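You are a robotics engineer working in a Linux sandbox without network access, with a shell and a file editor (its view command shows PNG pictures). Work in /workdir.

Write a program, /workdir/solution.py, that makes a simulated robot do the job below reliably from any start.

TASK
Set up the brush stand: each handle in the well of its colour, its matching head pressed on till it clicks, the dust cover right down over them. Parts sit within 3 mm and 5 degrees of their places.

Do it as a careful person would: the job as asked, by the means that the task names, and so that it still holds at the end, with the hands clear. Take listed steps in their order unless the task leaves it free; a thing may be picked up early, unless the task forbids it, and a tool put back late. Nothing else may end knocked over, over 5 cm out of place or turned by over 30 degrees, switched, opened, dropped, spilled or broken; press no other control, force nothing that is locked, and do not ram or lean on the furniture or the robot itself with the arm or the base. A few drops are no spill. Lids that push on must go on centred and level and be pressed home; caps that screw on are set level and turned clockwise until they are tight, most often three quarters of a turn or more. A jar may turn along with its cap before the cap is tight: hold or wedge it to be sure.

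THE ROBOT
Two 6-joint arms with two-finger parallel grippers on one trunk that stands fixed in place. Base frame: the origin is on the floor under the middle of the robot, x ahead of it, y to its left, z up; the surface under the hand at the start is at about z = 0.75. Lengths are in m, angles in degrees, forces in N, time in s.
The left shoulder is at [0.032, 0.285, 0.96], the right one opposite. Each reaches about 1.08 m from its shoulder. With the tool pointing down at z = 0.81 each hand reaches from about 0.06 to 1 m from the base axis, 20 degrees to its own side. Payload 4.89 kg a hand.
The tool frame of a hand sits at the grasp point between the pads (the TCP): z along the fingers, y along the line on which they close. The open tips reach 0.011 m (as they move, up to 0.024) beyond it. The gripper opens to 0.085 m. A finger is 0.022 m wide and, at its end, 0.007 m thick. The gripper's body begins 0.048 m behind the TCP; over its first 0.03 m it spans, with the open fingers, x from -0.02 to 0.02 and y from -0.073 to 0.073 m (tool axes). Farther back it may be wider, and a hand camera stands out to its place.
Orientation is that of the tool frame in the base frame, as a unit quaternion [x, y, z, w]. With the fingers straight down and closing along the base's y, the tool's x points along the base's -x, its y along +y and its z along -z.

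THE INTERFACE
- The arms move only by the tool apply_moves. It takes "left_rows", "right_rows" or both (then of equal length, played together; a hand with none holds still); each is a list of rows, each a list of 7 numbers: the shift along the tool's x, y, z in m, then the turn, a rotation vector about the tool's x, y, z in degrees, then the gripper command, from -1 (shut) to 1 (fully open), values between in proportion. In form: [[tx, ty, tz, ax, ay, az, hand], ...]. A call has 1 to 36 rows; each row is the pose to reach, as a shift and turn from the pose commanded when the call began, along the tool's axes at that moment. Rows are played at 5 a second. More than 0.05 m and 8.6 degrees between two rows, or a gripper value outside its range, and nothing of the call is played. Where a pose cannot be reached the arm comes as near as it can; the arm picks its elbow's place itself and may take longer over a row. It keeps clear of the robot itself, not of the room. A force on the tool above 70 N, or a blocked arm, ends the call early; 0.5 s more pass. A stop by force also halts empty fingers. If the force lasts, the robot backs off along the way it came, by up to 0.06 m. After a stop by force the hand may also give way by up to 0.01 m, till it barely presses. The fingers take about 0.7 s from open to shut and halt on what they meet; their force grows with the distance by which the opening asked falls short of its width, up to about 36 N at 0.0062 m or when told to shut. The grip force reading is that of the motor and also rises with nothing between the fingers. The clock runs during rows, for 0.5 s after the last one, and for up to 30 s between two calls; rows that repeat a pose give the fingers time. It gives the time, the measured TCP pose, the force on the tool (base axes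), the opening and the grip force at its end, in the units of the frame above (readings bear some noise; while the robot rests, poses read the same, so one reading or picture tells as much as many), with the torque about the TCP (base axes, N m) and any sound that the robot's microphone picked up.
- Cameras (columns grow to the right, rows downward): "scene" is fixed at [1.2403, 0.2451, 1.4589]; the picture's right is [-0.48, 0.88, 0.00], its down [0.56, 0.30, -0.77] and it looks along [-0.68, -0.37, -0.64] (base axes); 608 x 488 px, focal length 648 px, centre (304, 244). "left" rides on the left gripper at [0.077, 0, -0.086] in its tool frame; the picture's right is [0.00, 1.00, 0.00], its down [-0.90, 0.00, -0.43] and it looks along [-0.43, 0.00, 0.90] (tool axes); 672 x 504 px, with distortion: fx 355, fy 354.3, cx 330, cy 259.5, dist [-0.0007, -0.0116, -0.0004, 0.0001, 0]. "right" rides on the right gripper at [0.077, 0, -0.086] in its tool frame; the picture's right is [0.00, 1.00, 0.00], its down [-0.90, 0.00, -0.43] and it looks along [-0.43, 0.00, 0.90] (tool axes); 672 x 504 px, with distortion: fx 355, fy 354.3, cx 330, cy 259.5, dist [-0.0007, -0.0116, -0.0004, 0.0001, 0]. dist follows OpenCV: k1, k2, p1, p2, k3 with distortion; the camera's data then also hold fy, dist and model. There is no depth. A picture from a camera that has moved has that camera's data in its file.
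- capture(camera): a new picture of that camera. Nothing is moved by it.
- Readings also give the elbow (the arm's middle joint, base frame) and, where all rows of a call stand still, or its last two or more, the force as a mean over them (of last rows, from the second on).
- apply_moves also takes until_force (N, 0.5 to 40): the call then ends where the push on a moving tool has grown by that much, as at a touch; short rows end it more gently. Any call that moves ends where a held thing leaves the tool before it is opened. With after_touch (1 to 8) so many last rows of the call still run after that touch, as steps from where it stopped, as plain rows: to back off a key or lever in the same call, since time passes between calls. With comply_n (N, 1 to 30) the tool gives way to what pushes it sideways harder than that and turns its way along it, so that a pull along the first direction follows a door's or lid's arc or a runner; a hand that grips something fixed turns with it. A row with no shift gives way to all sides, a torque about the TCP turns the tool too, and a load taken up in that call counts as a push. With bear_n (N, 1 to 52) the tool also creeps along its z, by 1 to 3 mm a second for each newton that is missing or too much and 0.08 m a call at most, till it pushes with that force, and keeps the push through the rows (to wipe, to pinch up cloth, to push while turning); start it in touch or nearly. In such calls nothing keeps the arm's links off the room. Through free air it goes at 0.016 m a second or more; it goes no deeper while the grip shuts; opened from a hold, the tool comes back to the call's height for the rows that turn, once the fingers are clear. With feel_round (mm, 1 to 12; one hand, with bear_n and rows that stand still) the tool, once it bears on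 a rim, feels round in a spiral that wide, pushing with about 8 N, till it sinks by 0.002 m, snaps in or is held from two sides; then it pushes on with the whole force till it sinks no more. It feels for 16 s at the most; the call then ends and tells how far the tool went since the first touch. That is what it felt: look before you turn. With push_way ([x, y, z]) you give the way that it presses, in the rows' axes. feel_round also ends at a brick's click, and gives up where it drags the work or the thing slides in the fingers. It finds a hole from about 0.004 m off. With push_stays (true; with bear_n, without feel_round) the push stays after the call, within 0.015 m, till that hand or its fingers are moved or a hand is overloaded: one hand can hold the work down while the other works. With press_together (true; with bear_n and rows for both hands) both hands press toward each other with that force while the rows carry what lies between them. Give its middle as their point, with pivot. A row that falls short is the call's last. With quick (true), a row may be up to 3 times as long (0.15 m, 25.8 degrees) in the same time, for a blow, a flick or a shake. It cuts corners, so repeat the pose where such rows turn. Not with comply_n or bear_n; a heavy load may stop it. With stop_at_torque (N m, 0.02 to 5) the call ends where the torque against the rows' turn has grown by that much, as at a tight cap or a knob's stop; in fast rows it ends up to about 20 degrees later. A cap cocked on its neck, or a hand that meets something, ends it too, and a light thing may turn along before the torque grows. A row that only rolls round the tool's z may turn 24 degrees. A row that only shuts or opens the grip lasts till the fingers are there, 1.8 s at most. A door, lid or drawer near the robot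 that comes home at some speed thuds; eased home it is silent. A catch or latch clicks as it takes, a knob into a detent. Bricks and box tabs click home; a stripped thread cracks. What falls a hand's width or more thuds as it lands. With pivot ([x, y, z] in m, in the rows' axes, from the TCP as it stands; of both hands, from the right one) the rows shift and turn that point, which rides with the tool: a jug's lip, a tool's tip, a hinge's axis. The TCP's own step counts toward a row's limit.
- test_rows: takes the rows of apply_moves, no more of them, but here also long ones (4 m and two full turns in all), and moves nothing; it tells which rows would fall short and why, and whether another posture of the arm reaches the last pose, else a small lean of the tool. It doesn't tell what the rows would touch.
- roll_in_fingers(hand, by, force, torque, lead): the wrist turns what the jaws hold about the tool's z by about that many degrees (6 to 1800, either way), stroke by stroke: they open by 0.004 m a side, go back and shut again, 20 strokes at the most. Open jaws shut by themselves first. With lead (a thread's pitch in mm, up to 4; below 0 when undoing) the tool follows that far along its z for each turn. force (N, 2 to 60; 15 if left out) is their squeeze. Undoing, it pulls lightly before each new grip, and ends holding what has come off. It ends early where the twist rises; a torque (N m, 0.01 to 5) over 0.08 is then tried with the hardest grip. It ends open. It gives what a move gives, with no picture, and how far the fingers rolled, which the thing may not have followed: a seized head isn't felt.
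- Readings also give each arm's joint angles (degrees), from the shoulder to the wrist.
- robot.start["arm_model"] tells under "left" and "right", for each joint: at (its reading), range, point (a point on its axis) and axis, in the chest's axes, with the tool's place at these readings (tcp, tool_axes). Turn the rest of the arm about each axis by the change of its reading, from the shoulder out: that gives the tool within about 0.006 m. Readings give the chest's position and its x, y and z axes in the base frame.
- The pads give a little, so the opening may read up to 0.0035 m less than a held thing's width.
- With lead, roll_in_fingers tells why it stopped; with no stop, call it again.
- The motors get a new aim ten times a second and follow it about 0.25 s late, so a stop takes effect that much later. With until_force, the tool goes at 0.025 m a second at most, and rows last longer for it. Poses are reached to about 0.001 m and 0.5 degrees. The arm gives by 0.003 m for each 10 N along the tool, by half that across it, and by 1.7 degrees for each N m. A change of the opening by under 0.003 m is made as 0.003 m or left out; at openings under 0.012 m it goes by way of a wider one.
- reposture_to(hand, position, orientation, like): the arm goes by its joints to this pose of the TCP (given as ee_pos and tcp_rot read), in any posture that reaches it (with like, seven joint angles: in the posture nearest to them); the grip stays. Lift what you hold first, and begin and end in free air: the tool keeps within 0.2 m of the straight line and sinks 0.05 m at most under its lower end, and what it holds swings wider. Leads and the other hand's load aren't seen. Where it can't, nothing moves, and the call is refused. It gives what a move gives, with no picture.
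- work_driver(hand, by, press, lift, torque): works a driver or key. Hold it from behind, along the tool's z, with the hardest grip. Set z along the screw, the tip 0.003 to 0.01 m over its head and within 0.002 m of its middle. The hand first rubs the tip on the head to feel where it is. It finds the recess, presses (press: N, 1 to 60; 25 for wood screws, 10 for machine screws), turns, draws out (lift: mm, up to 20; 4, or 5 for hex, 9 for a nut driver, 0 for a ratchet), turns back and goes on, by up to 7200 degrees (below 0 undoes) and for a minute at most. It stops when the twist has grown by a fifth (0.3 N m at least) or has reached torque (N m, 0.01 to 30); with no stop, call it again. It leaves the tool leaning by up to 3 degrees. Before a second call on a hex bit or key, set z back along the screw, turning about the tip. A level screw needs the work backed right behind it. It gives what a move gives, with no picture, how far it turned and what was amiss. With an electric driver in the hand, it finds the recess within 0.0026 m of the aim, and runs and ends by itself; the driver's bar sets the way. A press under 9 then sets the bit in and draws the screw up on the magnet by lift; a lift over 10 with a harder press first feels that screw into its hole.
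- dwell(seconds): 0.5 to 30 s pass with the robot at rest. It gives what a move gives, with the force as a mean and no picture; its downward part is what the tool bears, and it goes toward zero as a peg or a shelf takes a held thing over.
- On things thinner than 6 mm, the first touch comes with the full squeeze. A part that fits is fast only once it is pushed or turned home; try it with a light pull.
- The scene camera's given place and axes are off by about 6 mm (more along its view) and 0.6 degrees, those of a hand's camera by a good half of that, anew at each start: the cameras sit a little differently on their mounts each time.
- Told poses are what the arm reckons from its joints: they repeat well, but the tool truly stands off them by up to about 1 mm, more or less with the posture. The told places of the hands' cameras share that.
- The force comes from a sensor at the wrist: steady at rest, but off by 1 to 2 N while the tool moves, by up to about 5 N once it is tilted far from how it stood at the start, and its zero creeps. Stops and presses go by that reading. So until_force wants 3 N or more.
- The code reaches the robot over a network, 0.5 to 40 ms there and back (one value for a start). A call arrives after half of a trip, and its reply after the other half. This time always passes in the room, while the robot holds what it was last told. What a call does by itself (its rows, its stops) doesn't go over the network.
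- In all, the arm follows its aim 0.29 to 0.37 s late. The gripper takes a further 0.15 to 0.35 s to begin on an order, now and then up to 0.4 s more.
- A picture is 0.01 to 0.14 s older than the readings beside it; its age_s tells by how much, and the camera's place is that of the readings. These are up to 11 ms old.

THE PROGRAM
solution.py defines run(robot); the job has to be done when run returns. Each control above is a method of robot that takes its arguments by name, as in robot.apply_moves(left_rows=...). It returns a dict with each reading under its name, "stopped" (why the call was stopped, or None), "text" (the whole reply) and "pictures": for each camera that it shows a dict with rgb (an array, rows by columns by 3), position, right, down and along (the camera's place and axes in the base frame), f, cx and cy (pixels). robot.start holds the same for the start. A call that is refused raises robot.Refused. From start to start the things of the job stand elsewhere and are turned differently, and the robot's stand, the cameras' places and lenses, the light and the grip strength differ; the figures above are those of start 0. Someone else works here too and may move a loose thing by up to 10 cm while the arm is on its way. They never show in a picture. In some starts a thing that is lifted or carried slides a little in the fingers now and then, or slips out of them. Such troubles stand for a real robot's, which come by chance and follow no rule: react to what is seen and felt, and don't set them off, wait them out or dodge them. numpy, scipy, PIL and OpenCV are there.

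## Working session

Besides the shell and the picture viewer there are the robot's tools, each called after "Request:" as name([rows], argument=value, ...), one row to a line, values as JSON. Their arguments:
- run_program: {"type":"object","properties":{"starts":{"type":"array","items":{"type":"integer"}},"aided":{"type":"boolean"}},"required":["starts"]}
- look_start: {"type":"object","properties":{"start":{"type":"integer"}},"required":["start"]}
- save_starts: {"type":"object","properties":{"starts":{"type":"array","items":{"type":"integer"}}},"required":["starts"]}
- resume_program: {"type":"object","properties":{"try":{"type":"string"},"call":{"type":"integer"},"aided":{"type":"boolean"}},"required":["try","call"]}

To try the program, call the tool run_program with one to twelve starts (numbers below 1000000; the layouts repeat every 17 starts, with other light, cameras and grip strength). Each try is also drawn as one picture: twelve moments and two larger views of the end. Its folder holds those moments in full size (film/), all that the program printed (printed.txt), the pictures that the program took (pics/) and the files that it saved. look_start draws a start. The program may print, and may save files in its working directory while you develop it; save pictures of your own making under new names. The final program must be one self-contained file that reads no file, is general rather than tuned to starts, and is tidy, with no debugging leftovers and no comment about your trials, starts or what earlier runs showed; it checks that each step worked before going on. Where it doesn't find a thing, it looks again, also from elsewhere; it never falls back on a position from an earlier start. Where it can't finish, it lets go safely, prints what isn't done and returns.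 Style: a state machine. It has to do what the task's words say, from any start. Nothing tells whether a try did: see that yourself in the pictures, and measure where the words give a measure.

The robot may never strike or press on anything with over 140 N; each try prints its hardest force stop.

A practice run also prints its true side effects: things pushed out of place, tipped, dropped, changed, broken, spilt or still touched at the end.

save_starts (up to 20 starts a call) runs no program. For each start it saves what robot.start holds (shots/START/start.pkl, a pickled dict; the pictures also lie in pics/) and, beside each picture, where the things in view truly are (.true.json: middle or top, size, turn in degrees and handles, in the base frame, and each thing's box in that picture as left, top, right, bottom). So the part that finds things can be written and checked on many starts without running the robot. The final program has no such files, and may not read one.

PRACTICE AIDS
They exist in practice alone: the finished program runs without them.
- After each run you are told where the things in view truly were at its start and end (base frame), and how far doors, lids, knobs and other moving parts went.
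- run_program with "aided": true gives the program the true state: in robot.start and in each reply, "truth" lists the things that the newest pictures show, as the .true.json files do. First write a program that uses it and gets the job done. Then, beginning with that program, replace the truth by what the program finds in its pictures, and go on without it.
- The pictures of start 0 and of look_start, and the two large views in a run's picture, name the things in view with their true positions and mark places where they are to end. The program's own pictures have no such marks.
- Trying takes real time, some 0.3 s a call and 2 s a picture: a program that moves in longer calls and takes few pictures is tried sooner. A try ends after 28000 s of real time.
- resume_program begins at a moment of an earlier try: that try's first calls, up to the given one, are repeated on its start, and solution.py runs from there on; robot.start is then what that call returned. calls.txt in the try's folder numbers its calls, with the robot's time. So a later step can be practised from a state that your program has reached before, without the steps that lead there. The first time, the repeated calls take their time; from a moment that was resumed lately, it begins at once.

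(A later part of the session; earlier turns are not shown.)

```bash
cd /workdir/dev; cat p10_head.py p20_robot.py p50_room.py
```

```text
"""Set up the brush stand: handles into their wells, heads onto the handles, the cover over them."""
import itertools
from collections import Counter, namedtuple
from dataclasses import dataclass, field, replace
from functools import lru_cache

import cv2
import numpy as np
from scipy.optimize import least_squares, linear_sum_assignment
from scipy.spatial.transform import Rotation as Rot

UP = np.array([0.0, 0.0, 1.0])
TABLE_Z = 0.75

# Colours of the things of the job. Yellow is wide enough to take in gold, which it resembles in warm light.
Tint = namedtuple("Tint", "hue width saturation edge_hue")
TINTS = {"blue": Tint(222, 19, 0.3, 222), "yellow": Tint(48, 19, 0.36, 48), "purple": Tint(268, 20, 0.28, 268),
         "teal": Tint(178, 22, 0.3, 182), "pink": Tint(332, 27, 0.13, 310), "gold": Tint(35, 9, 0.36, 39)}
COLOURS = ("blue", "yellow", "purple", "teal", "pink")

# Their sizes, in m.
STAND_HEIGHT, WELL_PITCH, WELL_DEPTH, RING_RADIUS = 0.042, 0.038, 0.030, 0.0134
BLOCK_SIZE, FLANGE_SIZE = (0.196, 0.052), (0.214, 0.070)
BOARD_SIZE, BOARD_FLOOR, BOARD_RIM, PEG_TOP, PEG_PITCH = (0.220, 0.060), 0.008, 0.0105, 0.016, 0.042
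HANDLE_BOARD_SIZE, CUPS_AHEAD = (0.235, 0.170), 0.051
COVER_SIZE, COVER_HEIGHT, KNOB_RADIUS, KNOB_HEIGHT = (0.204, 0.060), 0.148, 0.012, 0.022
COVER_INSETS = [(0.0024, 0.0024, 0.0005), (0.006, 0.006, 0.004)]


@dataclass(frozen=True)
class Shape:
    """A turned part: a coloured body, then a gold piece, then (on a head) the bristles."""
    kind: str
    colour: str
    radius: float
    body_end: float
    gold_end: float
    gold_radius: float
    length: float
    tuft_radius: float = 0.0

    def __str__(self):
        return "dust cover" if self.kind == "cover" else f"{self.colour} {self.kind}"


HANDLES = {colour: Shape("handle", colour, 0.0064, 0.0775, 0.0867, 0.004, 0.087) for colour in COLOURS}
HEADS = {colour: Shape("head", colour, 0.007, 0.018, 0.0285, ferrule, length, tuft)
         for colour, ferrule, length, tuft in [
             ("blue", 0.0053, 0.041, 0.0052), ("yellow", 0.007, 0.047, 0.0075), ("purple", 0.0078, 0.049, 0.0105),
             ("teal", 0.0082, 0.055, 0.0125), ("pink", 0.0082, 0.060, 0.0155)]}
KNOB = Shape("cover", "gold", KNOB_RADIUS, KNOB_HEIGHT, KNOB_HEIGHT, KNOB_RADIUS, KNOB_HEIGHT)


# ---------------------------------------------------------------- geometry

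def unit(v):
    v = np.asarray(v, float)
    return v / np.maximum(np.linalg.norm(v, axis=-1, keepdims=True), 1e-12)


def dot(a, b):
    return np.sum(a * b, axis=-1, keepdims=True)


def heading(degrees):
    angle = np.radians(degrees)
    return np.stack([np.cos(angle), np.sin(angle), np.zeros_like(angle)], axis=-1)


def azimuth(v):
    return float(np.degrees(np.arctan2(v[1], v[0])))


def wrap(degrees, period=360.0):
    return (degrees + period / 2) % period - period / 2


def angle_between(a, b):
    return float(np.degrees(np.arccos(np.clip(unit(a) @ unit(b), -1, 1))))


def turn(axis, degrees):
    return Rot.from_rotvec(unit(axis) * np.radians(degrees)).as_matrix()


def frame_along(axis):
    """Axes whose third is the given one and whose first points as far down as it can."""
    side = unit(np.cross(UP, axis)) if abs(axis[2]) < 0.999 else unit(np.cross(axis, [1.0, 0.0, 0.0]))
    return np.column_stack([np.cross(side, axis), side, axis])


@dataclass
class Rod:
    """A handle, a head or the knob in space: the middle of its lower end and the way from there to its tip."""
    shape: Shape
    base: np.ndarray
    axis: np.ndarray

    def at(self, s):
        return self.base + np.multiply.outer(s, self.axis)

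    @property
    def upright(self):
        return self.shape == KNOB or self.axis[2] > 0.9

    def carried(self, position, rotation):
        """From a tool's axes into the base frame."""
        return Rod(self.shape, position + rotation @ self.base, rotation @ self.axis)

    def relative(self, position, rotation):
        """From the base frame into a tool's axes."""
        return Rod(self.shape, rotation.T @ (self.base - position), rotation.T @ self.axis)


@dataclass
class Slab:
    """Something oblong: the middle of its top, the way of its long side and, if it leans, its own up."""
    centre: np.ndarray
    yaw: float
    up: np.ndarray = field(default_factory=UP.copy, kw_only=True)

    def axes(self):
        along = unit(np.cross(heading(self.yaw + 90), self.up))
        return np.column_stack([along, np.cross(self.up, along), self.up])

    def at(self, along, across=0.0, up=0.0):
        return self.centre + np.stack(np.broadcast_arrays(along, across, up), axis=-1) @ self.axes().T


@dataclass
class Stand(Slab):
    colours: tuple = ()

    def wells(self):
        return self.at(WELL_PITCH * np.arange(-2, 3))

    def well(self, colour):
        return self.wells()[self.colours.index(colour)]


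# ---------------------------------------------------------------- the robot's build

ARM_BASE = np.array([0.06, -0.42, 0.96])
MIRROR = {"right": np.array([1.0, 1.0, 1.0]), "left": np.array([1.0, -1.0, 1.0])}
UPPER_ARM, FOREARM, WRIST_OFFSET, WRIST_LINK, TOOL_LENGTH = 0.425, 0.392, 0.134, 0.1, 0.242
FULL_OPENING, PAD_WIDTH = 0.085, 0.022
ARM_RADII = np.array([0.062, 0.062, 0.095, 0.075, 0.07, 0.07])
CAMERA_PLACE, CAMERA_LEAN = np.array([0.077, 0.0, -0.086]), 25.5

Posture = namedtuple("Posture", "wrist_angles strain balls")


def tool_rotation(yaw, pitch):
    """The tool pointing down, its fingers leaning ahead by pitch (the camera behind them), turned by yaw."""
    ahead, angle = heading(yaw), np.radians(pitch)
    z = ahead * np.sin(angle) - UP * np.cos(angle)
    y = np.cross(UP, ahead)
    return np.column_stack([np.cross(y, z), y, z])


def posture(hand, positions, rotations):
    """How the arm stands at tool poses: angles that give the tool's turn, its strain and balls on its links.

    The strain grows as the arm nears its limits and is infinite beyond them."""
    mirror = MIRROR[hand]
    x, z = rotations[..., 0] * mirror, rotations[..., 2] * mirror
    wrist = positions * mirror - TOOL_LENGTH * z - ARM_BASE
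    distance = np.maximum(np.hypot(wrist[..., 0], wrist[..., 1]), 0.2)
    pan = np.degrees(np.arctan2(wrist[..., 1], wrist[..., 0]) - np.arcsin(WRIST_OFFSET / distance))
    ahead, side = heading(pan), heading(pan + 90)
    lean, swing = np.arctan2(dot(z, ahead), -z[..., 2:]), np.arccos(np.clip(dot(z, side), -1, 1))
    spur = ahead * np.cos(lean) + UP * np.sin(lean)
    roll = np.arctan2(-dot(x, np.cross(z, spur)), -dot(x, spur))
    corner = wrist - WRIST_LINK * spur
    out, high = dot(corner, ahead), corner[..., 2:]
    bend = np.arccos(np.clip((out ** 2 + high ** 2 - UPPER_ARM ** 2 - FOREARM ** 2) / (2 * UPPER_ARM * FOREARM), -1, 1))
    shoulder = np.arctan2(out, high) - np.arctan2(FOREARM * np.sin(bend), UPPER_ARM + FOREARM * np.cos(bend))
    elbow = UPPER_ARM * (ahead * np.sin(shoulder) + UP * np.cos(shoulder))
    forearm_end = corner - WRIST_OFFSET * side
    balls = [wrist, corner] + [forearm_end + part * (elbow - forearm_end) for part in (0, 0.17, 0.34, 0.5)]
    lean, swing, roll, bend, shoulder = (np.degrees(angle[..., 0]) for angle in (lean, swing, roll, bend, shoulder))
    margins = np.stack([(bend - 14) / 32, (150 - bend) / 15, (170 - np.abs(roll)) / 8,
                        (70 - np.abs(swing - 90)) / 15, (shoulder + bend + lean - 15) / 15]).min(axis=0)
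    strain = np.where(margins > 0, (1 - np.clip(margins, 0, 1)) ** 2, np.inf)
    return Posture(np.stack([pan, lean, swing, roll], axis=-1), strain, (np.stack(balls, axis=-2) + ARM_BASE) * mirror)


def rotations_from(hand, wrist_angles):
    """The tool's turn at the angles that posture() gives."""
    pan = wrist_angles[..., 0]
    lean, swing, roll = (np.radians(wrist_angles[..., k:k + 1]) for k in (1, 2, 3))
    ahead, side = heading(pan), heading(pan + 90)
    z = side * np.cos(swing) + np.sin(swing) * (ahead * np.sin(lean) - UP * np.cos(lean))
    spur = ahead * np.cos(lean) + UP * np.sin(lean)
    x, z = -(spur * np.cos(roll) + np.cross(z, spur) * np.sin(roll)) * MIRROR[hand], z * MIRROR[hand]
    return np.stack([x, np.cross(z, x), z], axis=-1)


def tip_depth(opening):
    """How far the fingertips reach beyond the TCP."""
    return 0.024 - 0.013 * (opening / FULL_OPENING) ** 2.5


def finger_boxes(opening):
    """Pad, fingertip, finger and link of each side as boxes (two opposite corners) in the tool frame."""
    half, tip = opening / 2, tip_depth(opening)
    one = np.array([((-0.011, half, tip - 0.038), (0.011, half + 0.0075, tip)),
                    ((-0.007, half, tip - 0.038), (0.007, half + 0.014, tip - 0.007)),
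                    ((-0.014, half + 0.002, tip - 0.059), (0.014, half + 0.030, tip - 0.038)),
                    ((-0.020, 0.010, -0.085), (0.020, max(0.066, half + 0.032), tip - 0.064))])
    return np.concatenate([one, one * [1, -1, 1]])


def box_points(box, spacing):
    """Points on the faces of a box, at most the spacing apart."""
    counts = np.ceil(np.abs(np.subtract(*box)) / spacing).astype(int) + 1
    steps = np.array(list(itertools.product(*[np.linspace(0, 1, n) for n in counts])))
    return box[0] + steps[np.any(steps % 1 == 0, axis=1)] * np.subtract(box[1], box[0])


def finger_corners(opening):
    return [box_points(box, 1.0) for box in finger_boxes(opening)]


@lru_cache(maxsize=None)
def hand_balls(opening):
    """The hand as balls in the tool frame (x, y, z, radius); those far from the fingertips include a margin."""
    parts = [(box_points(box, spacing), margin) for box, (spacing, margin) in
             zip(finger_boxes(opening), [(0.0056, 0.0), (0.0048, 0.0), (0.011, 0.002), (0.021, 0.006)] * 2)]
    parts.append((box_points(np.array([(-0.056, -0.02, -0.124), (-0.031, 0.02, -0.085)]), 0.021), 0.006))
    camera = [(0.067, -0.098), (0.089, -0.087), (0.1, -0.108), (0.078, -0.119), (0.058, -0.125), (0.045, -0.11)]
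    parts.append((np.array([(x, y, z) for x, z in camera for y in (-0.013, 0.013)]), 0.007))
    parts.append((np.outer([-0.115, -0.14, -0.17, -0.2], UP), 0.046))
    return np.concatenate([np.column_stack([points, np.full(len(points), radius)]) for points, radius in parts])


# ---------------------------------------------------------------- what stands on the table

Solid = namedtuple("Solid", "centre axes half radius")


def capsule(start, end, radius):
    length = np.linalg.norm(end - start)
    return Solid((start + end) / 2, frame_along((end - start) / length if length else UP), UP * length / 2, radius)


def block(slab, size, low, high, along=0.0, across=0.0):
    """A box that is turned like the slab, between two heights above its centre."""
    return Solid(slab.at(along, across, (low + high) / 2), slab.axes(), np.array([*size, high - low]) / 2, 0.0)


def rod_solids(rod, tuft_margin):
    shape = rod.shape
    if not shape.tuft_radius:
        return [capsule(rod.at(0.004), rod.at(shape.length - 0.004), shape.radius)]
    widest = shape.length - shape.tuft_radius
    neck = (shape.gold_end + widest) / 2
    return [capsule(rod.at(0.004), rod.at(shape.gold_end), shape.radius + 0.0005),
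            capsule(rod.at(neck), rod.at(neck), (shape.gold_radius + shape.tuft_radius) / 2 + tuft_margin),
            capsule(rod.at(widest), rod.at(widest), shape.tuft_radius + tuft_margin)]


def knob_of(cover):
    return Rod(KNOB, cover.at(0.0, up=-KNOB_HEIGHT), cover.up)


def distances(solids, points):
    """From each point to the nearest of the solids; negative inside."""
    points = np.asarray(points, np.float32)
    flat, nearest = points.reshape(-1, 3).T.copy(), np.full(points.size // 3, np.inf, np.float32)
    for centre, axes, half, radius in solids:
        outside = np.abs(np.float32(axes.T) @ flat - np.float32(centre @ axes)[:, None]) - np.float32(half)[:, None]
        beyond = np.sqrt(np.square(np.maximum(outside, 0)).sum(axis=0))
        np.minimum(nearest, beyond + np.minimum(outside.max(axis=0), 0) - radius, out=nearest)
    return nearest.reshape(points.shape[:-1])


def body_balls(hand, opening, positions, rotations, load=None):
    """The arm, the hand and its load as balls: their centres at each tool pose, and their radii."""
    riding = hand_balls(round(opening, 3))
    riding = np.concatenate([riding, load.balls()]) if load else riding
    centres = positions[..., None, :] + riding[:, :3] @ np.swapaxes(rotations, -1, -2)
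    centres = np.concatenate([centres, posture(hand, positions, rotations).balls], axis=-2)
    return np.float32(centres), np.append(riding[:, 3], ARM_RADII)


def clearance(solids, centres, radii):
    """For each pose, the least distance of its balls from the solids."""
    return (distances(solids, centres) - radii).min(axis=-1)


class Room:
    """Where the things of the job were last seen."""

    def __init__(self):
        self.table_z = TABLE_Z
        self.stand = self.board = self.cover = self.cover_home = None
        self.rods = {}
        self.cups = {}
        self.seated = {}
        self.unseen_height = self.leeway = 0.0
        self.cover_wanted_aside = False

    def set_stand(self, stand):
        self.stand, self.table_z = stand, stand.centre[2] - STAND_HEIGHT

    def seat(self, shape):
        """A part's place in the finished stand, as its handle was seen to stand there."""
        if shape == KNOB:
            return Rod(KNOB, self.stand.centre + (COVER_HEIGHT - WELL_DEPTH) * UP, UP)
        foot = self.stand.well(shape.colour) - WELL_DEPTH * UP + self.seated.get(HANDLES[shape.colour], 0.0)
        return Rod(shape, foot + (shape.kind == "head") * HANDLES[shape.colour].body_end * UP, UP)

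    def place_of(self, shape):
        if shape == KNOB:
            return self.cover and knob_of(self.cover)
        return self.seat(shape) if shape in self.seated else self.rods.get(shape)

    def neighbours(self, rod):
        return [other for other in self.rods.values()
                if other.shape != rod.shape and np.linalg.norm(other.base - rod.base) < 0.1]

    def topmost(self):
        """The seated parts whose tops show: not the handles on which a head sits or may sit."""
        def covered(handle):
            head = self.place_of(HEADS[handle.colour])
            return head is None or self.near_stand(head)

        return [shape for shape in self.seated if shape.kind == "head" or not covered(shape)]

    def is_home(self, shape):
        """Whether a part was last seen in its seat."""
        rod, seat = self.place_of(shape), self.seat(shape)
        error = rod.at(shape.body_end) - seat.at(shape.body_end)
        if shape == KNOB:
            turned = wrap(self.cover.yaw - self.stand.yaw, 180)
            return np.linalg.norm(error) < 0.005 and abs(error[2]) < 0.0028 and abs(turned) < 5
        return np.linalg.norm(error) < 0.003 and abs(error[2]) < 0.0022 and angle_between(rod.axis, UP) < 5

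    def cover_in_the_way(self):
        """Whether the cover is wanted aside, or has come to rest by the stand or on it without being right down."""
        if not self.cover or self.is_home(KNOB):
            return False
        return self.cover_wanted_aside or bool(self.cover_home and self.near_stand(knob_of(self.cover)))

    def cover_aside(self):
        """The cover on the table beside its first place, on the side away from the stand."""
        x, y, _ = (self.cover_home or self.cover).centre
        return Slab(np.array([x - 0.045, y + np.copysign(0.28, y - self.stand.centre[1]),
                              self.table_z + COVER_HEIGHT + KNOB_HEIGHT]), 90.0)

    def cover_hinders(self, point, reach):
        """Whether the cover stands near a point and has not been set aside yet."""
        return bool(self.cover and distances(self.cover_solids(), point) < reach
                    and np.linalg.norm(self.cover.centre - self.cover_aside().centre) > 0.06)

    def near_stand(self, rod):
        """Whether a part may be caught in the stand or among its brushes."""
        apart = np.linalg.norm((self.stand.wells() - rod.base)[:, :2], axis=1).min()
        return apart < (0.14 if rod.shape == KNOB else 0.012)

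    def over_stand(self, point):
        return bool(np.linalg.norm((self.stand.wells() - point)[:, :2], axis=1).min() < 0.045)

    def could_hold(self, rod):
        """Whether a part can really be there: not in mid air, in the table or in the other part of its colour."""
        handle, head = (rod if shape == rod.shape else self.place_of(shape)
                        for shape in (HANDLES[rod.shape.colour], HEADS[rod.shape.colour]))
        if handle and head and distances([capsule(*handle.at([0.0, handle.shape.body_end - 0.014]), 0.009)],
                                         head.at(np.linspace(0.0, head.shape.gold_end, 8))).min() < 0:
            return False
        lowest = rod.at([0.0, rod.shape.gold_end])[:, 2].min() - self.table_z
        return lowest > -0.008 and (lowest < 0.036 or self.over_stand(rod.base))

    def set_seated(self, shape):
        self.rods.pop(shape, None)
        self.seated[shape] = np.zeros(3)

    def pick_up(self, shape):
        self.rods.pop(shape, None)
        if shape == KNOB:
            self.cover_home, self.cover = self.cover_home or self.cover, None

    def put_down(self, load, position, rotation):
        rod = load.rod.carried(position, rotation)
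        if rod.shape == KNOB:
            self.cover, self.cover_wanted_aside = load.cover(position, rotation), False
        elif rod.shape not in self.seated:
            self.rods[rod.shape] = rod

    def handle_board(self):
        """The board that the handles stood on, by the row of its cups."""
        if len(self.cups) < 2:
            return None
        feet = np.array(list(self.cups.values()))
        row = Slab(feet.mean(axis=0), azimuth(np.linalg.svd(feet - feet.mean(axis=0))[2][0]) % 180)
        return Slab(row.at(0.0, -CUPS_AHEAD), row.yaw)

    def landmarks(self):
        """Points that are known to lie over the table."""
        points = [rod.base for rod in self.rods.values()]
        for slab, size in [(self.stand, FLANGE_SIZE), (self.board, BOARD_SIZE), (self.cover, COVER_SIZE),
                           (self.handle_board(), HANDLE_BOARD_SIZE)]:
            if slab:
                points += list(slab.at(*rectangle_sides(size, (2, 0))[0].T))
        return np.array(points)

    def solids(self, *without):
        """Everything to keep clear of, but for the given parts. Drawers may stand out under the table's edge."""
        front = self.landmarks()[:, 0].min() - 0.09 if self.stand else 0.0
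        table = Slab(np.array([front + 1.0, 0.0, self.table_z]), 0.0)
        return [block(table, (2.0, 4.0), -1.0, 0.0), block(table, (4.0, 4.0), -1.0, -0.03)] + self.things(*without)

    def things(self, *without):
        solids = []
        if self.stand:
            solids += [block(self.stand, BLOCK_SIZE, -STAND_HEIGHT, 0.0),
                       block(self.stand, FLANGE_SIZE, -STAND_HEIGHT, -WELL_DEPTH)]
        if self.board:
            (length, width), floor = BOARD_SIZE, BOARD_FLOOR - BOARD_RIM
            solids.append(block(self.board, BOARD_SIZE, -BOARD_RIM, floor))
            for sign in (-1, 1):
                solids += [block(self.board, (length, 0.005), floor, 0.0005, across=sign * (width / 2 - 0.0022)),
                           block(self.board, (0.005, width), floor, 0.0005, along=sign * (length / 2 - 0.0022))]
            pegs = self.board.at(PEG_PITCH * np.arange(-2, 3), 0.0, floor)
            solids += [capsule(peg, peg + (PEG_TOP - BOARD_FLOOR - 0.003) * UP, 0.004) for peg in pegs]
        if handle_board := self.handle_board():
            solids.append(block(handle_board, HANDLE_BOARD_SIZE, -BOARD_FLOOR, 0.0))
            solids += [capsule(foot, foot + 0.014 * UP, 0.0125) for foot in self.cups.values()]
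        if self.cover and KNOB not in without:
            solids += self.cover_solids()
        for shape in {**self.rods, **self.seated}:
            if shape not in (*without, KNOB):
                solids += rod_solids(self.place_of(shape), -0.0005 if shape in self.seated else 0.001)
        return solids

    def cover_solids(self):
        return [block(self.cover, COVER_SIZE, -KNOB_HEIGHT - COVER_HEIGHT, -KNOB_HEIGHT),
                capsule(*knob_of(self.cover).at([0.0, KNOB_HEIGHT - 0.008]), KNOB_RADIUS + 0.002)]

    def bounds(self):
        """Where the hands have no business: among things not yet found, and behind the things of the job.

        The leeway lets them go a little farther behind, for a part that cannot be reached otherwise."""
        bounds = [block(Slab(self.table_z * UP, 0.0), (4.0, 4.0), -1.0, self.unseen_height)] * bool(self.unseen_height)
        if self.stand:
            rear = [*self.stand.wells(), *(rod.base for rod in self.rods.values())]
            rear += [cover.centre for cover in (self.cover, self.cover_home) if cover]
            wall = Slab(np.array([max(point[0] for point in rear) + self.leeway + 0.55, 0.0, self.table_z]), 0.0)
            bounds.append(block(wall, (1.0, 4.0), 0.0, 1.0))
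        return bounds
```

```bash
cd /workdir/dev; cat p60_arm.py p70_plan.py
```

```text
# ---------------------------------------------------------------- moving an arm

class Trouble(Exception):
    """A step did not go as it should."""


@dataclass
class Load:
    """What a hand holds, in its tool frame. The side is the cover's long way. A loose head may swing any way."""
    rod: Rod
    side: np.ndarray
    width: float
    loose: bool = False

    def foot(self):
        """The middle of the end that goes first into the seat."""
        return self.rod.at(-COVER_HEIGHT * (self.rod.shape == KNOB))

    def cover(self, position, rotation):
        """The held cover in the base frame."""
        return Slab(position + rotation @ self.rod.at(KNOB_HEIGHT), azimuth(rotation @ self.side))

    def slide_down(self, distance):
        self.rod.base = self.rod.at(-distance)

    def balls(self):
        shape = self.rod.shape
        if shape == KNOB:
            half = np.array([*COVER_SIZE, 0.0]) / 2
            axes = np.stack([self.side, np.cross(self.rod.axis, self.side), self.rod.axis])
            points = self.rod.base + box_points(np.array([-half - COVER_HEIGHT * UP, half]), 0.02) @ axes
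            return np.column_stack([points, np.zeros(len(points))])
        if self.loose:
            return np.array([[*self.rod.at(shape.body_end / 2), shape.length - shape.body_end / 2]])
        s = np.linspace(shape.radius, shape.length - max(shape.radius, shape.tuft_radius), 9)
        return np.column_stack([self.rod.at(s), np.linspace(shape.radius, max(shape.radius, shape.tuft_radius), 9)])


class Arm:
    """One arm with its hand camera. The aim is the pose last commanded, from which rows are counted."""

    def __init__(self, robot, hand, room):
        self.robot, self.hand, self.room = robot, hand, room
        self.snaps = 0
        self.take_readings(robot.start)
        self.aim, self.aim_rotation = self.position, self.rotation
        self.opening = FULL_OPENING
        self.camera = Camera(robot.start["pictures"][hand], self.position, self.rotation)
        self.calibrated = False
        self.load = None

    def take_readings(self, reply):
        self.position = np.array(reply[f"{self.hand}_ee_pos"], float)
        self.rotation = Rot.from_quat(reply[f"{self.hand}_tcp_rot"]).as_matrix()
        self.width = reply[f"{self.hand}_gripper_width"]
        self.snaps += "heard: snap" in reply["text"]

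    def natural_yaw(self, point):
        return azimuth(point - ARM_BASE * MIRROR[self.hand])

    def holds(self):
        """Whether the fingers still stand apart on something."""
        return self.opening == 0 and self.width > 0.005

    def view(self):
        picture = self.robot.capture(camera=self.hand)["pictures"][self.hand]
        return View(picture, self.camera, self.position, self.rotation, self.width)

    def play(self, positions, rotations, **options):
        """Send poses as the rows of one call; gives the reason why it was stopped, if it was."""
        shifts = (positions - self.aim) @ self.aim_rotation
        turns = Rot.from_matrix(self.aim_rotation.T @ rotations).as_rotvec(degrees=True)
        rows = np.column_stack([shifts, turns, np.full(len(shifts), 2 * self.opening / FULL_OPENING - 1)])
        reply = self.robot.apply_moves(**{f"{self.hand}_rows": rows.tolist()}, **options)
        self.take_readings(reply)
        self.aim, self.aim_rotation = positions[-1], rotations[-1]
        return reply["stopped"]

    def follow_readings(self):
        """Take the aim to be the measured pose or, if only a joint's friction parts them, to be nearer to it."""
        shift, swing = self.position - self.aim, Rot.from_matrix(self.rotation @ self.aim_rotation.T).as_rotvec()
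        share = 0.4 if np.linalg.norm(shift) < 0.0015 and np.linalg.norm(swing) < 0.011 else 1.0
        self.aim = self.aim + share * shift
        self.aim_rotation = Rot.from_rotvec(share * swing).as_matrix() @ self.aim_rotation

    def check_load(self):
        if self.load and not self.holds():
            raise Trouble(f"the {self.load.rod.shape} slipped out of the fingers")

    def follow(self, positions, rotations):
        """Go through poses in free air and come to rest at the last."""
        while len(positions):
            turned = Rot.from_matrix(self.aim_rotation.T @ rotations[:34]).magnitude()
            count = int(np.argmax(np.append(turned, np.pi) > 2.5))
            rows = [*range(count)] + [count - 1] * 2 * (count == len(positions))
            allowed = 0.006 + 0.03 * np.linalg.norm(positions[count - 1] - self.aim)
            stopped = self.play(positions[rows], rotations[rows])
            astray = np.linalg.norm(self.position - self.aim) > allowed
            self.follow_readings()
            self.check_load()
            if stopped or astray:
                raise Trouble(f"the {self.hand} arm did not get through: {stopped or 'it fell short'}")
            positions, rotations = positions[count:], rotations[count:]

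    def line(self, position, rotation, step):
        rotation = self.aim_rotation if rotation is None else rotation
        swing = Rot.from_matrix(rotation @ self.aim_rotation.T).as_rotvec()
        count = int(np.ceil(max(np.linalg.norm(position - self.aim) / step, np.linalg.norm(swing) / 0.1, 1)))
        parts = np.arange(1, count + 1)[:, None] / count
        return self.aim + parts * (position - self.aim), Rot.from_rotvec(parts * swing).as_matrix() @ self.aim_rotation

    def move(self, position, rotation=None, step=0.02):
        self.follow(*self.line(position, rotation, step))

    def touch(self, position, force, step=0.003):
        """Go straight toward a position until the push has grown by the force; tells whether it met something."""
        start, way = self.aim, unit(position - self.aim)
        positions, rotations = self.line(position, None, step)
        for rows in np.array_split(np.arange(len(positions)), -(-len(positions) // 36)):
            stopped = self.play(positions[rows], rotations[rows], until_force=force)
            touched = bool(stopped) and "was asked" in stopped
            if touched:
                self.aim = start + way * ((self.position - start) @ way)
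            elif stopped:
                self.follow_readings()
            self.check_load()
            if touched:
                return True
            if stopped:
                raise Trouble(f"the {self.hand} arm did not get through: {stopped}")
        held_back = (position - self.position) @ way > 0.0025
        if held_back:
            self.move(self.position)
        return held_back

    def set_opening(self, opening):
        self.opening = float(np.clip(opening, 0, FULL_OPENING))
        self.play(np.tile(self.aim, (5, 1)), np.tile(self.aim_rotation, (5, 1, 1)))

    def balls(self, positions, rotations, opening=None):
        opening = (self.load.width if self.load else self.opening) if opening is None else opening
        return body_balls(self.hand, opening, positions, rotations, self.load)

    def path(self, corners, rotation):
        """Poses along straight legs; on the second one the wrist's joints turn evenly to the new rotation."""
        step, degrees = (0.022, 5.5) if self.load else (0.04, 7.5)
        ends = posture(self.hand, np.array(corners[1:3]), np.array([self.aim_rotation, rotation])).wrist_angles
        fine = rotations_from(self.hand, np.linspace(*ends, 41))
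        swept = 40 * np.degrees(Rot.from_matrix(np.swapaxes(fine[:-1], 1, 2) @ fine[1:]).magnitude().max())
        positions, angles = [], []
        for leg, (start, end) in enumerate(zip(corners, corners[1:])):
            count = int(np.ceil(max(np.linalg.norm(end - start) / step, (leg == 1) * max(swept / degrees, 1))))
            positions.append(np.linspace(start, end, count + 1)[1:])
            angles.append(np.linspace(ends[int(leg > 1)], ends[int(leg > 0)], count + 1)[1:])
        return np.concatenate(positions), rotations_from(self.hand, np.concatenate(angles))

    def ways(self, start, end):
        """Corners of ways between two points, the better ones first.

        A load may drop, so it is kept low and away from the table's edge."""
        low, high = sorted([start[2], end[2]])
        levels, edge = high + np.array([0.0, 0.015, 0.03, 0.06, 0.1, 0.15, 0.2]), 0.0
        if self.load:
            levels = np.append(np.arange(low, high - 0.015, 0.02), levels)
            edge = min(start[0], end[0], self.room.landmarks()[:, 0].min() + 0.04)
        ways = [] if self.load else [(0.0, [start, start, end, end])]
        for level, *backs in itertools.product(levels, (0.0, 0.05, 0.12), (0.0, 0.045, 0.065, 0.09, 0.15)):
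            first, last = (np.array([*point[:2], level]) - back * heading(self.natural_yaw(point) / 2)
                           for point, back in zip((start, end), backs))
            beyond_edge = max(edge - min(first[0], last[0]), 0.0)
            cost = level * (3 if self.load else 1) + 3 * backs[0] + backs[1] + 12 * beyond_edge
            ways.append((cost, [start, first, last, np.array([*last[:2], max(level, end[2])]), end]))
        return [corners for _, corners in sorted(ways, key=lambda way: way[0])]

    def travel(self, position, rotation, opening=None):
        """Go to a pose by a way that keeps clear of everything known, setting the opening as it goes.

        What is nearer than the margin at either end may be that near there, but less and less so on the way."""
        def gaps(positions, rotations):
            balls = self.balls(positions, rotations, None if opening is None else max(opening, self.opening))
            return np.array([clearance([solid], *balls) for solid in solids])

        solids, margin = self.room.solids() + self.room.bounds(), 0.015 if self.load else 0.02
        ends = np.array([self.aim, position])
        at_ends = gaps(ends, np.array([self.aim_rotation, rotation]))[:, None]
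        best = (-0.55, None)
        for corners in self.ways(*ends):
            positions, rotations = self.path(corners, rotation)
            if np.all(np.isfinite(posture(self.hand, positions, rotations).strain)):
                gone = np.linalg.norm(positions[:, None] - ends, axis=2)
                wanted = np.minimum((at_ends - 0.001 + 0.1 * gone).min(axis=2), margin)
                spare = np.min((gaps(positions, rotations) - wanted) / np.maximum(np.abs(wanted), 0.002))
                best = max(best, (spare, (positions, rotations)), key=lambda item: item[0])
                if spare >= 0:
                    break
        if best[1] is None:
            raise Trouble(f"the {self.hand} arm has no free way")
        self.opening = self.opening if opening is None else opening
        self.follow(*best[1])

    def viewpoints(self, target, wishes, part=None, opening=0.03):
        """For each wish (yaw, pitch, distance) the nearest free pose from which the camera sees the target."""
        grid = np.array(list(itertools.product(self.natural_yaw(target) + np.arange(-90, 91, 15),
                                               (-15, 0, 15, 28, 40, 50), (0.16, 0.19, 0.23, 0.28, 0.35, 0.44))))
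        rotations = np.array([tool_rotation(yaw, pitch) for yaw, pitch, _ in grid])
        lean = np.radians(CAMERA_LEAN - 7)
        sights = rotations @ np.array([-np.sin(lean), 0.0, np.cos(lean)])
        positions = target - grid[:, 2:] * sights - rotations @ CAMERA_PLACE
        costs = posture(self.hand, positions, rotations).strain
        near = np.flatnonzero(np.isfinite(costs))
        rays = target - sights[near, None] * np.arange(0.012, 0.15, 0.006)[:, None]
        costs[near] += 4 * (1 - ramp(distances(self.room.solids(part), rays).min(axis=1), -0.004, 0.006))
        poses, solids = [], self.room.solids() + self.room.bounds()
        for wish in wishes:
            total = costs + np.linalg.norm((grid - wish) / [25, 18, 0.07], axis=1)
            order = np.argsort(total)[:min(len(near), 120)]
            for batch in np.array_split(order, 10):
                free = batch[clearance(solids, *self.balls(positions[batch], rotations[batch], opening)) > 0.022]
                if len(free):
                    poses.append((positions[free[0]], rotations[free[0]]))
                    costs = costs + 4 * (1 - ramp(np.linalg.norm(sights - sights[free[0]], axis=1), 0.15, 0.55))
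                    break
        return poses

    def look(self, target, wishes, part=None):
        """Pictures of a target from near the wished viewpoints."""
        opening = None if self.load else 0.03
        views = []
        for position, rotation in self.viewpoints(target, wishes, part, opening):
            self.travel(position, rotation, opening)
            views.append(self.view())
        return views

    def park(self):
        position, rotation = np.array([0.5, -0.46, 1.08]) * MIRROR[self.hand], tool_rotation(0.0, 5.0)
        if np.linalg.norm(position - self.aim) > 0.01:
            self.travel(position, rotation)


# ---------------------------------------------------------------- choosing how to hold a part

APPROACH, FINGER_GAP, ROLL, RELAYING_COST = 0.045, 0.004, 0.012, 3.5
LIFT = {"handle": 0.04, "head": 0.025, "cover": 0.025}
HOVER = {"handle": 0.05, "head": 0.035, "cover": 0.158}


@dataclass
class Grasp:
    """A tool pose from which to close on a rod. One that is not final only serves to lay the rod down anew."""
    position: np.ndarray
    rotation: np.ndarray
    width: float
    cost: float
    gap: float = FINGER_GAP
    final: bool = True

    @property
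    def opening(self):
        return self.width + 2 * self.gap

    def reversed(self):
        """The same hold with the camera on the other side."""
        return replace(self, rotation=self.rotation * [-1, -1, 1])

    def likeness(self, other):
        apart = np.linalg.norm(self.position - other.position) / 0.006
        return np.exp(-apart ** 2 - (np.linalg.norm(self.rotation - other.rotation) / 0.3) ** 2)


def side_grasp(rod, out, lean, bite, s, cost, gap=FINGER_GAP):
    """Fingers that come from the side out, lean degrees off the rod, and end at s, bite beyond its axis."""
    cos, sin, width = np.cos(np.radians(lean)), np.sin(np.radians(lean)), 2 * rod.shape.radius
    x, z = cos * out - sin * rod.axis, -cos * rod.axis - sin * out
    position = rod.at(s) - (bite - PAD_WIDTH / 2 * abs(cos)) * out - tip_depth(width) * z
    return Grasp(position, np.column_stack([x, np.cross(z, x), z]), width, cost, gap)


def upright_grasps(rod):
    """Heads are held by the sleeve, under their bristles; handles above the depth of the well."""
    lowest, bites, leans = {"handle": (0.044, (0.016,), {35: 0.0, 45: 0.1, 55: 0.3}),
                            "head": (0.002, (0.008, 0.005), {55: 0.0, 62: 0.2, 47: 0.3}),
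                            "cover": (0.003, (0.015,), {25: 0.0, 35: 0.1, 45: 0.3, 55: 0.6})}[rod.shape.kind]
    for (lean, cost), yaw, deepest in itertools.product(leans.items(), range(-80, 81, 10), bites):
        out = unit(np.cross(rod.axis, heading(yaw + 90)))
        bite = min(PAD_WIDTH * np.cos(np.radians(lean)) - 0.001, deepest)
        s = lowest + PAD_WIDTH / 2 * np.sin(np.radians(lean))
        yield side_grasp(rod, out, lean, bite, s, cost + abs(yaw) / 300 + 400 * (bites[0] - deepest),
                         FINGER_GAP + 0.003 * (rod.shape == KNOB))


def tuft_grasps(rod):
    """A standing head from above, by its bristles."""
    shape = rod.shape
    for lean, yaw, aside in itertools.product((0, 15, 30), range(-150, 151, 15), (0.0, -0.005, 0.005)):
        out, bite = unit(np.cross(rod.axis, heading(yaw + 90))), PAD_WIDTH / 2 * np.cos(np.radians(lean)) + aside
        grasp = side_grasp(rod, out, lean, bite, shape.length - shape.tuft_radius - 0.009, 1 + 100 * abs(aside))
        yield replace(grasp, width=2 * shape.tuft_radius)


def lying_grasps(rod, leans, more_places=0):
    """From above, with the fingertips as near to what the rod lies on as they can go.

    Beside the places that suit the seat, more may be spread all along the rod."""
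    out = -frame_along(rod.axis)[:, 0]
    if rod.shape.kind == "head":
        places, span = {0.006: 0.0, 0.003: 0.2, 0.009: 0.2, 0.0: 0.6}, (-0.005, 0.02)
    else:
        places, span = {0.045: 0.0, 0.054: 0.4, 0.063: 0.8}, (0.005, 0.075)
    places = {**dict.fromkeys(np.linspace(*span, more_places), 0.6), **places}
    for (lean, lean_cost), (s, place_cost), gap in itertools.product(leans.items(), places.items(), (0.004, 0.002)):
        deepest = min(height_over_support(rod, s + 0.009 * np.sign(90 - lean)) - 0.0008, 0.008)
        for bite in (deepest, 0.0035):
            cost = lean_cost + place_cost + 200 * (FINGER_GAP - gap) + 400 * max(0.0055 - bite, 0)
            yield side_grasp(rod, out, lean, bite, s, cost, gap)


def end_grasps(rod):
    """A lying head between its two ends, for where something stands close beside it."""
    down, length = frame_along(rod.axis)[:, 0], rod.shape.length
    depth = min(height_over_support(rod, 0.0) - 0.0015, height_over_support(rod, length) - 0.0015, 0.005)
    asides = (0.0, -0.004, 0.004, -0.007, 0.007, -0.009, 0.009)
    for aside, skew, lean in itertools.product(asides, (0, -7, 7), (0, -20, 20)):
        rotation = turn(down, skew) @ turn(rod.axis, lean) @ np.column_stack([np.cross(rod.axis, down), rod.axis, down])
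        corner = PAD_WIDTH / 2 * abs(rotation[:, 0] @ down) + aside * (rotation[:, 0] @ down)
        bite = max((depth - corner) / (rotation[:, 2] @ down), 0.003)
        position = rod.at(length / 2) + rotation @ [aside, 0.0, bite - tip_depth(length)]
        yield Grasp(position, rotation, length, 1.0 + 80 * abs(aside) + abs(skew) / 25 + abs(lean) / 50)


def shifting_grasps(rod):
    """Holds that serve only to put a part down elsewhere."""
    if rod.upright:
        return [*upright_grasps(rod), *(tuft_grasps(rod) if rod.shape.kind == "head" else ())]
    grasps = list(lying_grasps(rod, {90: 0.0, 75: 0.1, 105: 0.1, 60: 0.3, 120: 0.3, 42: 0.7, 138: 0.7}, 5))
    if rod.shape.kind == "head":
        grasps += end_grasps(rod)
    return grasps + [grasp.reversed() for grasp in grasps]


def tight_grasps(rod):
    """Holds for a lying rod that is hemmed in: at any gap beside it, or aslant so that it swings into line."""
    grasps = [grasp for grasp in lying_grasps(rod, {90: 0.0}, 36) if grasp.gap < FINGER_GAP]
    for grasp, skew in itertools.product(lying_grasps(rod, {90: 0.0, 65: 0.2, 115: 0.2}, 5), (-35, -18, 18, 35)):
        if grasp.gap == FINGER_GAP:
            tips, swing = grasp.position + tip_depth(grasp.width) * grasp.rotation[:, 2], turn(UP, skew)
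            grasps.append(Grasp(tips + swing @ (grasp.position - tips), swing @ grasp.rotation, grasp.width,
                                grasp.cost + abs(skew) / 25, 0.002 + abs(skew) / 3500))
    return grasps + [grasp.reversed() for grasp in grasps]


def load_of(rod, room, position, rotation, width):
    """The rod as it lies in fingers that have closed on it at this pose and drawn it to their middle."""
    held = rod.relative(position, rotation)
    if abs(held.axis[1]) > 0.7:
        held.base = held.base - held.at(rod.shape.length / 2) * [0, 1, 0]
        side = rotation.T @ np.cross(UP, rod.axis)
    else:
        held = Rod(rod.shape, held.base * [1, 0, 1], unit(held.axis * [1, 0, 1]))
        side = rotation.T @ room.cover.axes()[:, 0] if rod.shape == KNOB else np.array([0.0, 1.0, 0.0])
        side = side if rod.upright else side * np.sign(rotation[:, 1] @ np.cross(UP, rod.axis))
    return Load(held, unit(side - held.axis * (side @ held.axis)), width)


def carrying_poses(load, bases, axes, sides):
    """The tool poses at which the load has these bases, axes and sides."""
    axes, sides = np.broadcast_arrays(axes, sides)
    rotations = (np.stack([sides, np.cross(axes, sides), axes], axis=-1)
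                 @ np.stack([load.side, np.cross(load.rod.axis, load.side), load.rod.axis]))
    return bases - rotations @ load.rod.base, rotations


def visit_costs(hand, solids, width, gap, positions, rotations, rise):
    """What it costs to be at poses, to leave them backward with open fingers and straight up with closed ones."""
    backward = positions[:, None] - rotations[:, None, :, 2] * np.array([0.0, 0.005, 0.02, APPROACH])[:, None]
    upward = positions[:, None] + UP * np.array([0.004, 0.35 * rise, 0.7 * rise, rise])[:, None]
    turns = np.repeat(rotations[:, None], 4, axis=1)
    costs = 2 * np.maximum(posture(hand, backward, turns).strain, posture(hand, upward, turns).strain).max(axis=1)
    for opening, places, first in [(width + 2 * gap, backward, 1), (width + 0.001, upward, 0)]:
        near = np.isfinite(costs)
        if near.any():
            free = clearance(solids, *body_balls(hand, opening, places[near], turns[near]))
            costs[near] += np.where(free.min(axis=1) > 0.0002, 1 - ramp(free[:, first:].min(axis=1), 0, 0.005), np.inf)
    return costs


def plan_standing(hand, room, load, place, yaw):
    """The best way to stand the load in a place that is turned by yaw: its cost, the place and the load's side."""
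    shape = load.rod.shape
    yaws = yaw + np.array([0.0, 180.0]) if shape == KNOB else np.arange(10.0, 171.0, 8.0)
    positions, rotations = carrying_poses(load, place.base, UP, heading(yaws))
    solids = room.solids(shape) if shape.kind != "head" else room.solids(shape, HANDLES[shape.colour])
    costs = visit_costs(hand, solids + room.bounds(), load.width, FINGER_GAP, positions, rotations,
                        HOVER[shape.kind]) + np.abs(wrap(yaws - yaw, 180)) / 150
    return costs.min(), place, heading(yaws[np.argmin(costs)])


def plan_placing(hand, room, load):
    return plan_standing(hand, room, load, room.seat(load.rod.shape), room.stand.yaw)


def free_spots(room, shape):
    """The roomiest spots of the table before the stand, some way apart from one another."""
    landmarks = room.landmarks()
    low, high = landmarks.min(axis=0), landmarks.max(axis=0)
    spots = np.array(list(itertools.product(np.arange(low[0] + 0.03, max(room.stand.centre[0], low[0] + 0.06), 0.02),
                                            np.arange(low[1], high[1], 0.02), [room.table_z + shape.radius])))
    space = np.minimum(distances(room.things(shape), spots), spots[:, 0] - low[0]).clip(max=0.03 + shape.length / 2)
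    merit, chosen = space - 0.03 * np.linalg.norm(spots - room.stand.centre, axis=1), []
    for _ in range(6):
        chosen.append(spots[np.argmax(merit)])
        merit = merit - 0.01 * (np.linalg.norm(spots - chosen[-1], axis=1) < 0.05)
        merit[np.all(spots == chosen[-1], axis=1)] = -np.inf
    return np.array(chosen)


def plan_laying(hand, room, load):
    """Where to put the load down so that it is easy to take again: cost, place and side."""
    shape = load.rod.shape
    if shape == KNOB:
        place = room.cover_aside() if room.cover_wanted_aside else room.cover_home or room.cover
        return plan_standing(hand, room, load, knob_of(place), place.yaw)
    spots, solids = free_spots(room, shape), room.solids(shape) + room.bounds()
    if shape.kind == "head" and abs(load.rod.axis[2]) > 0.85:
        return min((plan_standing(hand, room, load, Rod(shape, spot - shape.radius * UP, UP), 90.0) for spot in spots),
                   key=lambda option: option[0])
    rise = np.arcsin((shape.tuft_radius - shape.radius) / (shape.length - shape.tuft_radius)) * (shape.kind == "head")
    yaws = np.tile(np.arange(0.0, 360.0, 30.0), len(spots))
    axes, sides = heading(yaws) * np.cos(rise) + UP * np.sin(rise), heading(yaws + 90)
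    bases = np.repeat(spots, 12, axis=0) - axes * shape.length / 2
    bases[:, 2] = room.table_z + shape.radius
    positions, rotations = carrying_poses(load, bases + 0.012 * UP, axes, sides)
    costs = visit_costs(hand, solids, load.width, FINGER_GAP, positions, rotations, 0.03)
    space = distances(room.things(shape), bases[:, None] + axes[:, None] * np.linspace(0, shape.length, 5)[:, None])
    costs += 3 * (1 - ramp(space.min(axis=1) - shape.radius, 0.0, 0.02))
    retakes = [next(lying_grasps(Rod(shape, base, axis), {60: 0.0})) for base, axis in zip(bases, axes)]
    positions, rotations = (np.array([getattr(grasp, name) for grasp in retakes]) for name in ("position", "rotation"))
    costs += np.min([visit_costs(other, solids, 0.014, FINGER_GAP, positions + 0.002 * UP, rotations, 0.03)
                     + (other != hand) for other in MIRROR], axis=0) + np.abs(np.abs(wrap(yaws)) - 100) / 200
    best = int(np.argmin(costs))
    return costs[best], Rod(shape, bases[best], axes[best]), sides[best]


def best_grasp(hand, room, rod, grasps, plan_release, failed):
    """The cheapest of the grasps, counting what follows them and their likeness to failed ones, or None."""
    solids = room.solids(rod.shape) + room.bounds()
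    for width, gap in {(grasp.width, grasp.gap) for grasp in grasps}:
        alike = [grasp for grasp in grasps if (grasp.width, grasp.gap) == (width, gap)]
        costs = visit_costs(hand, solids, width, gap, np.array([grasp.position for grasp in alike]),
                            np.array([grasp.rotation for grasp in alike]), LIFT[rod.shape.kind])
        for grasp, cost in zip(alike, costs):
            grasp.cost += cost + 1.5 * sum(grasp.likeness(other) for other in failed)
    best, placing = None, {}
    for grasp in sorted(grasps, key=lambda grasp: grasp.cost):
        if grasp.cost >= (best.cost if best else np.inf):
            break
        load = load_of(rod, room, grasp.position, grasp.rotation, grasp.width)
        key = tuple(np.round([*load.rod.axis, *load.side], 1))
        if key not in placing:
            placing[key] = plan_release(hand, room, load)[0]
        grasp.cost += placing[key]
        if grasp.cost < (best.cost if best else np.inf):
            best = grasp
    return best


def plan_grasp(hand, room, rod, failed):
    """The best grasp, or None."""
    def to_lay_down(grasps):
        grasps = [replace(grasp, cost=grasp.cost + RELAYING_COST, final=False) for grasp in grasps]
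        return best_grasp(hand, room, rod, grasps, plan_laying, failed)

    direct = upright_grasps(rod) if rod.upright else lying_grasps(rod, {58: 0.0, 52: 0.2, 65: 0.1, 72: 0.4})
    in_the_way = rod.shape == KNOB and room.cover_in_the_way()
    best = None if in_the_way else best_grasp(hand, room, rod, list(direct), plan_placing, failed)
    if best and best.cost < RELAYING_COST:
        return best
    best = min(filter(None, [best, to_lay_down(shifting_grasps(rod))]), key=lambda grasp: grasp.cost, default=None)
    return best if best or rod.upright else to_lay_down(tight_grasps(rod))


def rolling_strokes(rod, way):
    """Shut fingertips on a lying rod, leaning back or aside, and the strokes that roll it the given way."""
    for part, sign, back, aside in itertools.product((0.5, 0.15, 0.85), (1, -1), (0, 12, 24), (0, -20, 20, -40, 40)):
        face = turn(np.cross(UP, way), back) @ np.column_stack([way, np.cross(-UP, way), -UP])
        rotation = face @ turn([1, 0, 0], aside) * [sign, sign, 1]
        contact = rod.at(part * rod.shape.body_end) - rod.shape.radius * face[:, 2]
        position = contact - ROLL / 2 * face[:, 0] - rotation @ [0.0, 0.0075 * np.sign(aside) * sign, tip_depth(0)]
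        yield back / 20 + abs(aside) / 50 + abs(part - 0.5), position, rotation, ROLL * (way + face[:, 0])


def plan_rolling(hand, room, rod):
    """How to roll a lying rod into the open: cost, tool pose and stroke."""
    side, line = frame_along(rod.axis)[:, 1], rod.at(np.linspace(0, rod.shape.length, 5))
    solids, best = room.solids(rod.shape) + room.bounds(), (np.inf, None, None, None)
    for way in (side, -side):
        space = distances(room.things(rod.shape), line + ROLL * way + 0.004 * UP).min() - rod.shape.radius
        if space > 0.003:
            costs, starts, rotations, strokes = map(np.array, zip(*rolling_strokes(rod, way)))
            costs += sum(visit_costs(hand, solids, 0.0, 0.0, at, rotations, 0.03) for at in (starts, starts + strokes))
            options = zip(costs - 300 * min(space, 0.015), starts, rotations, strokes)
            best = min(best, *options, key=lambda option: option[0])
    return best
```

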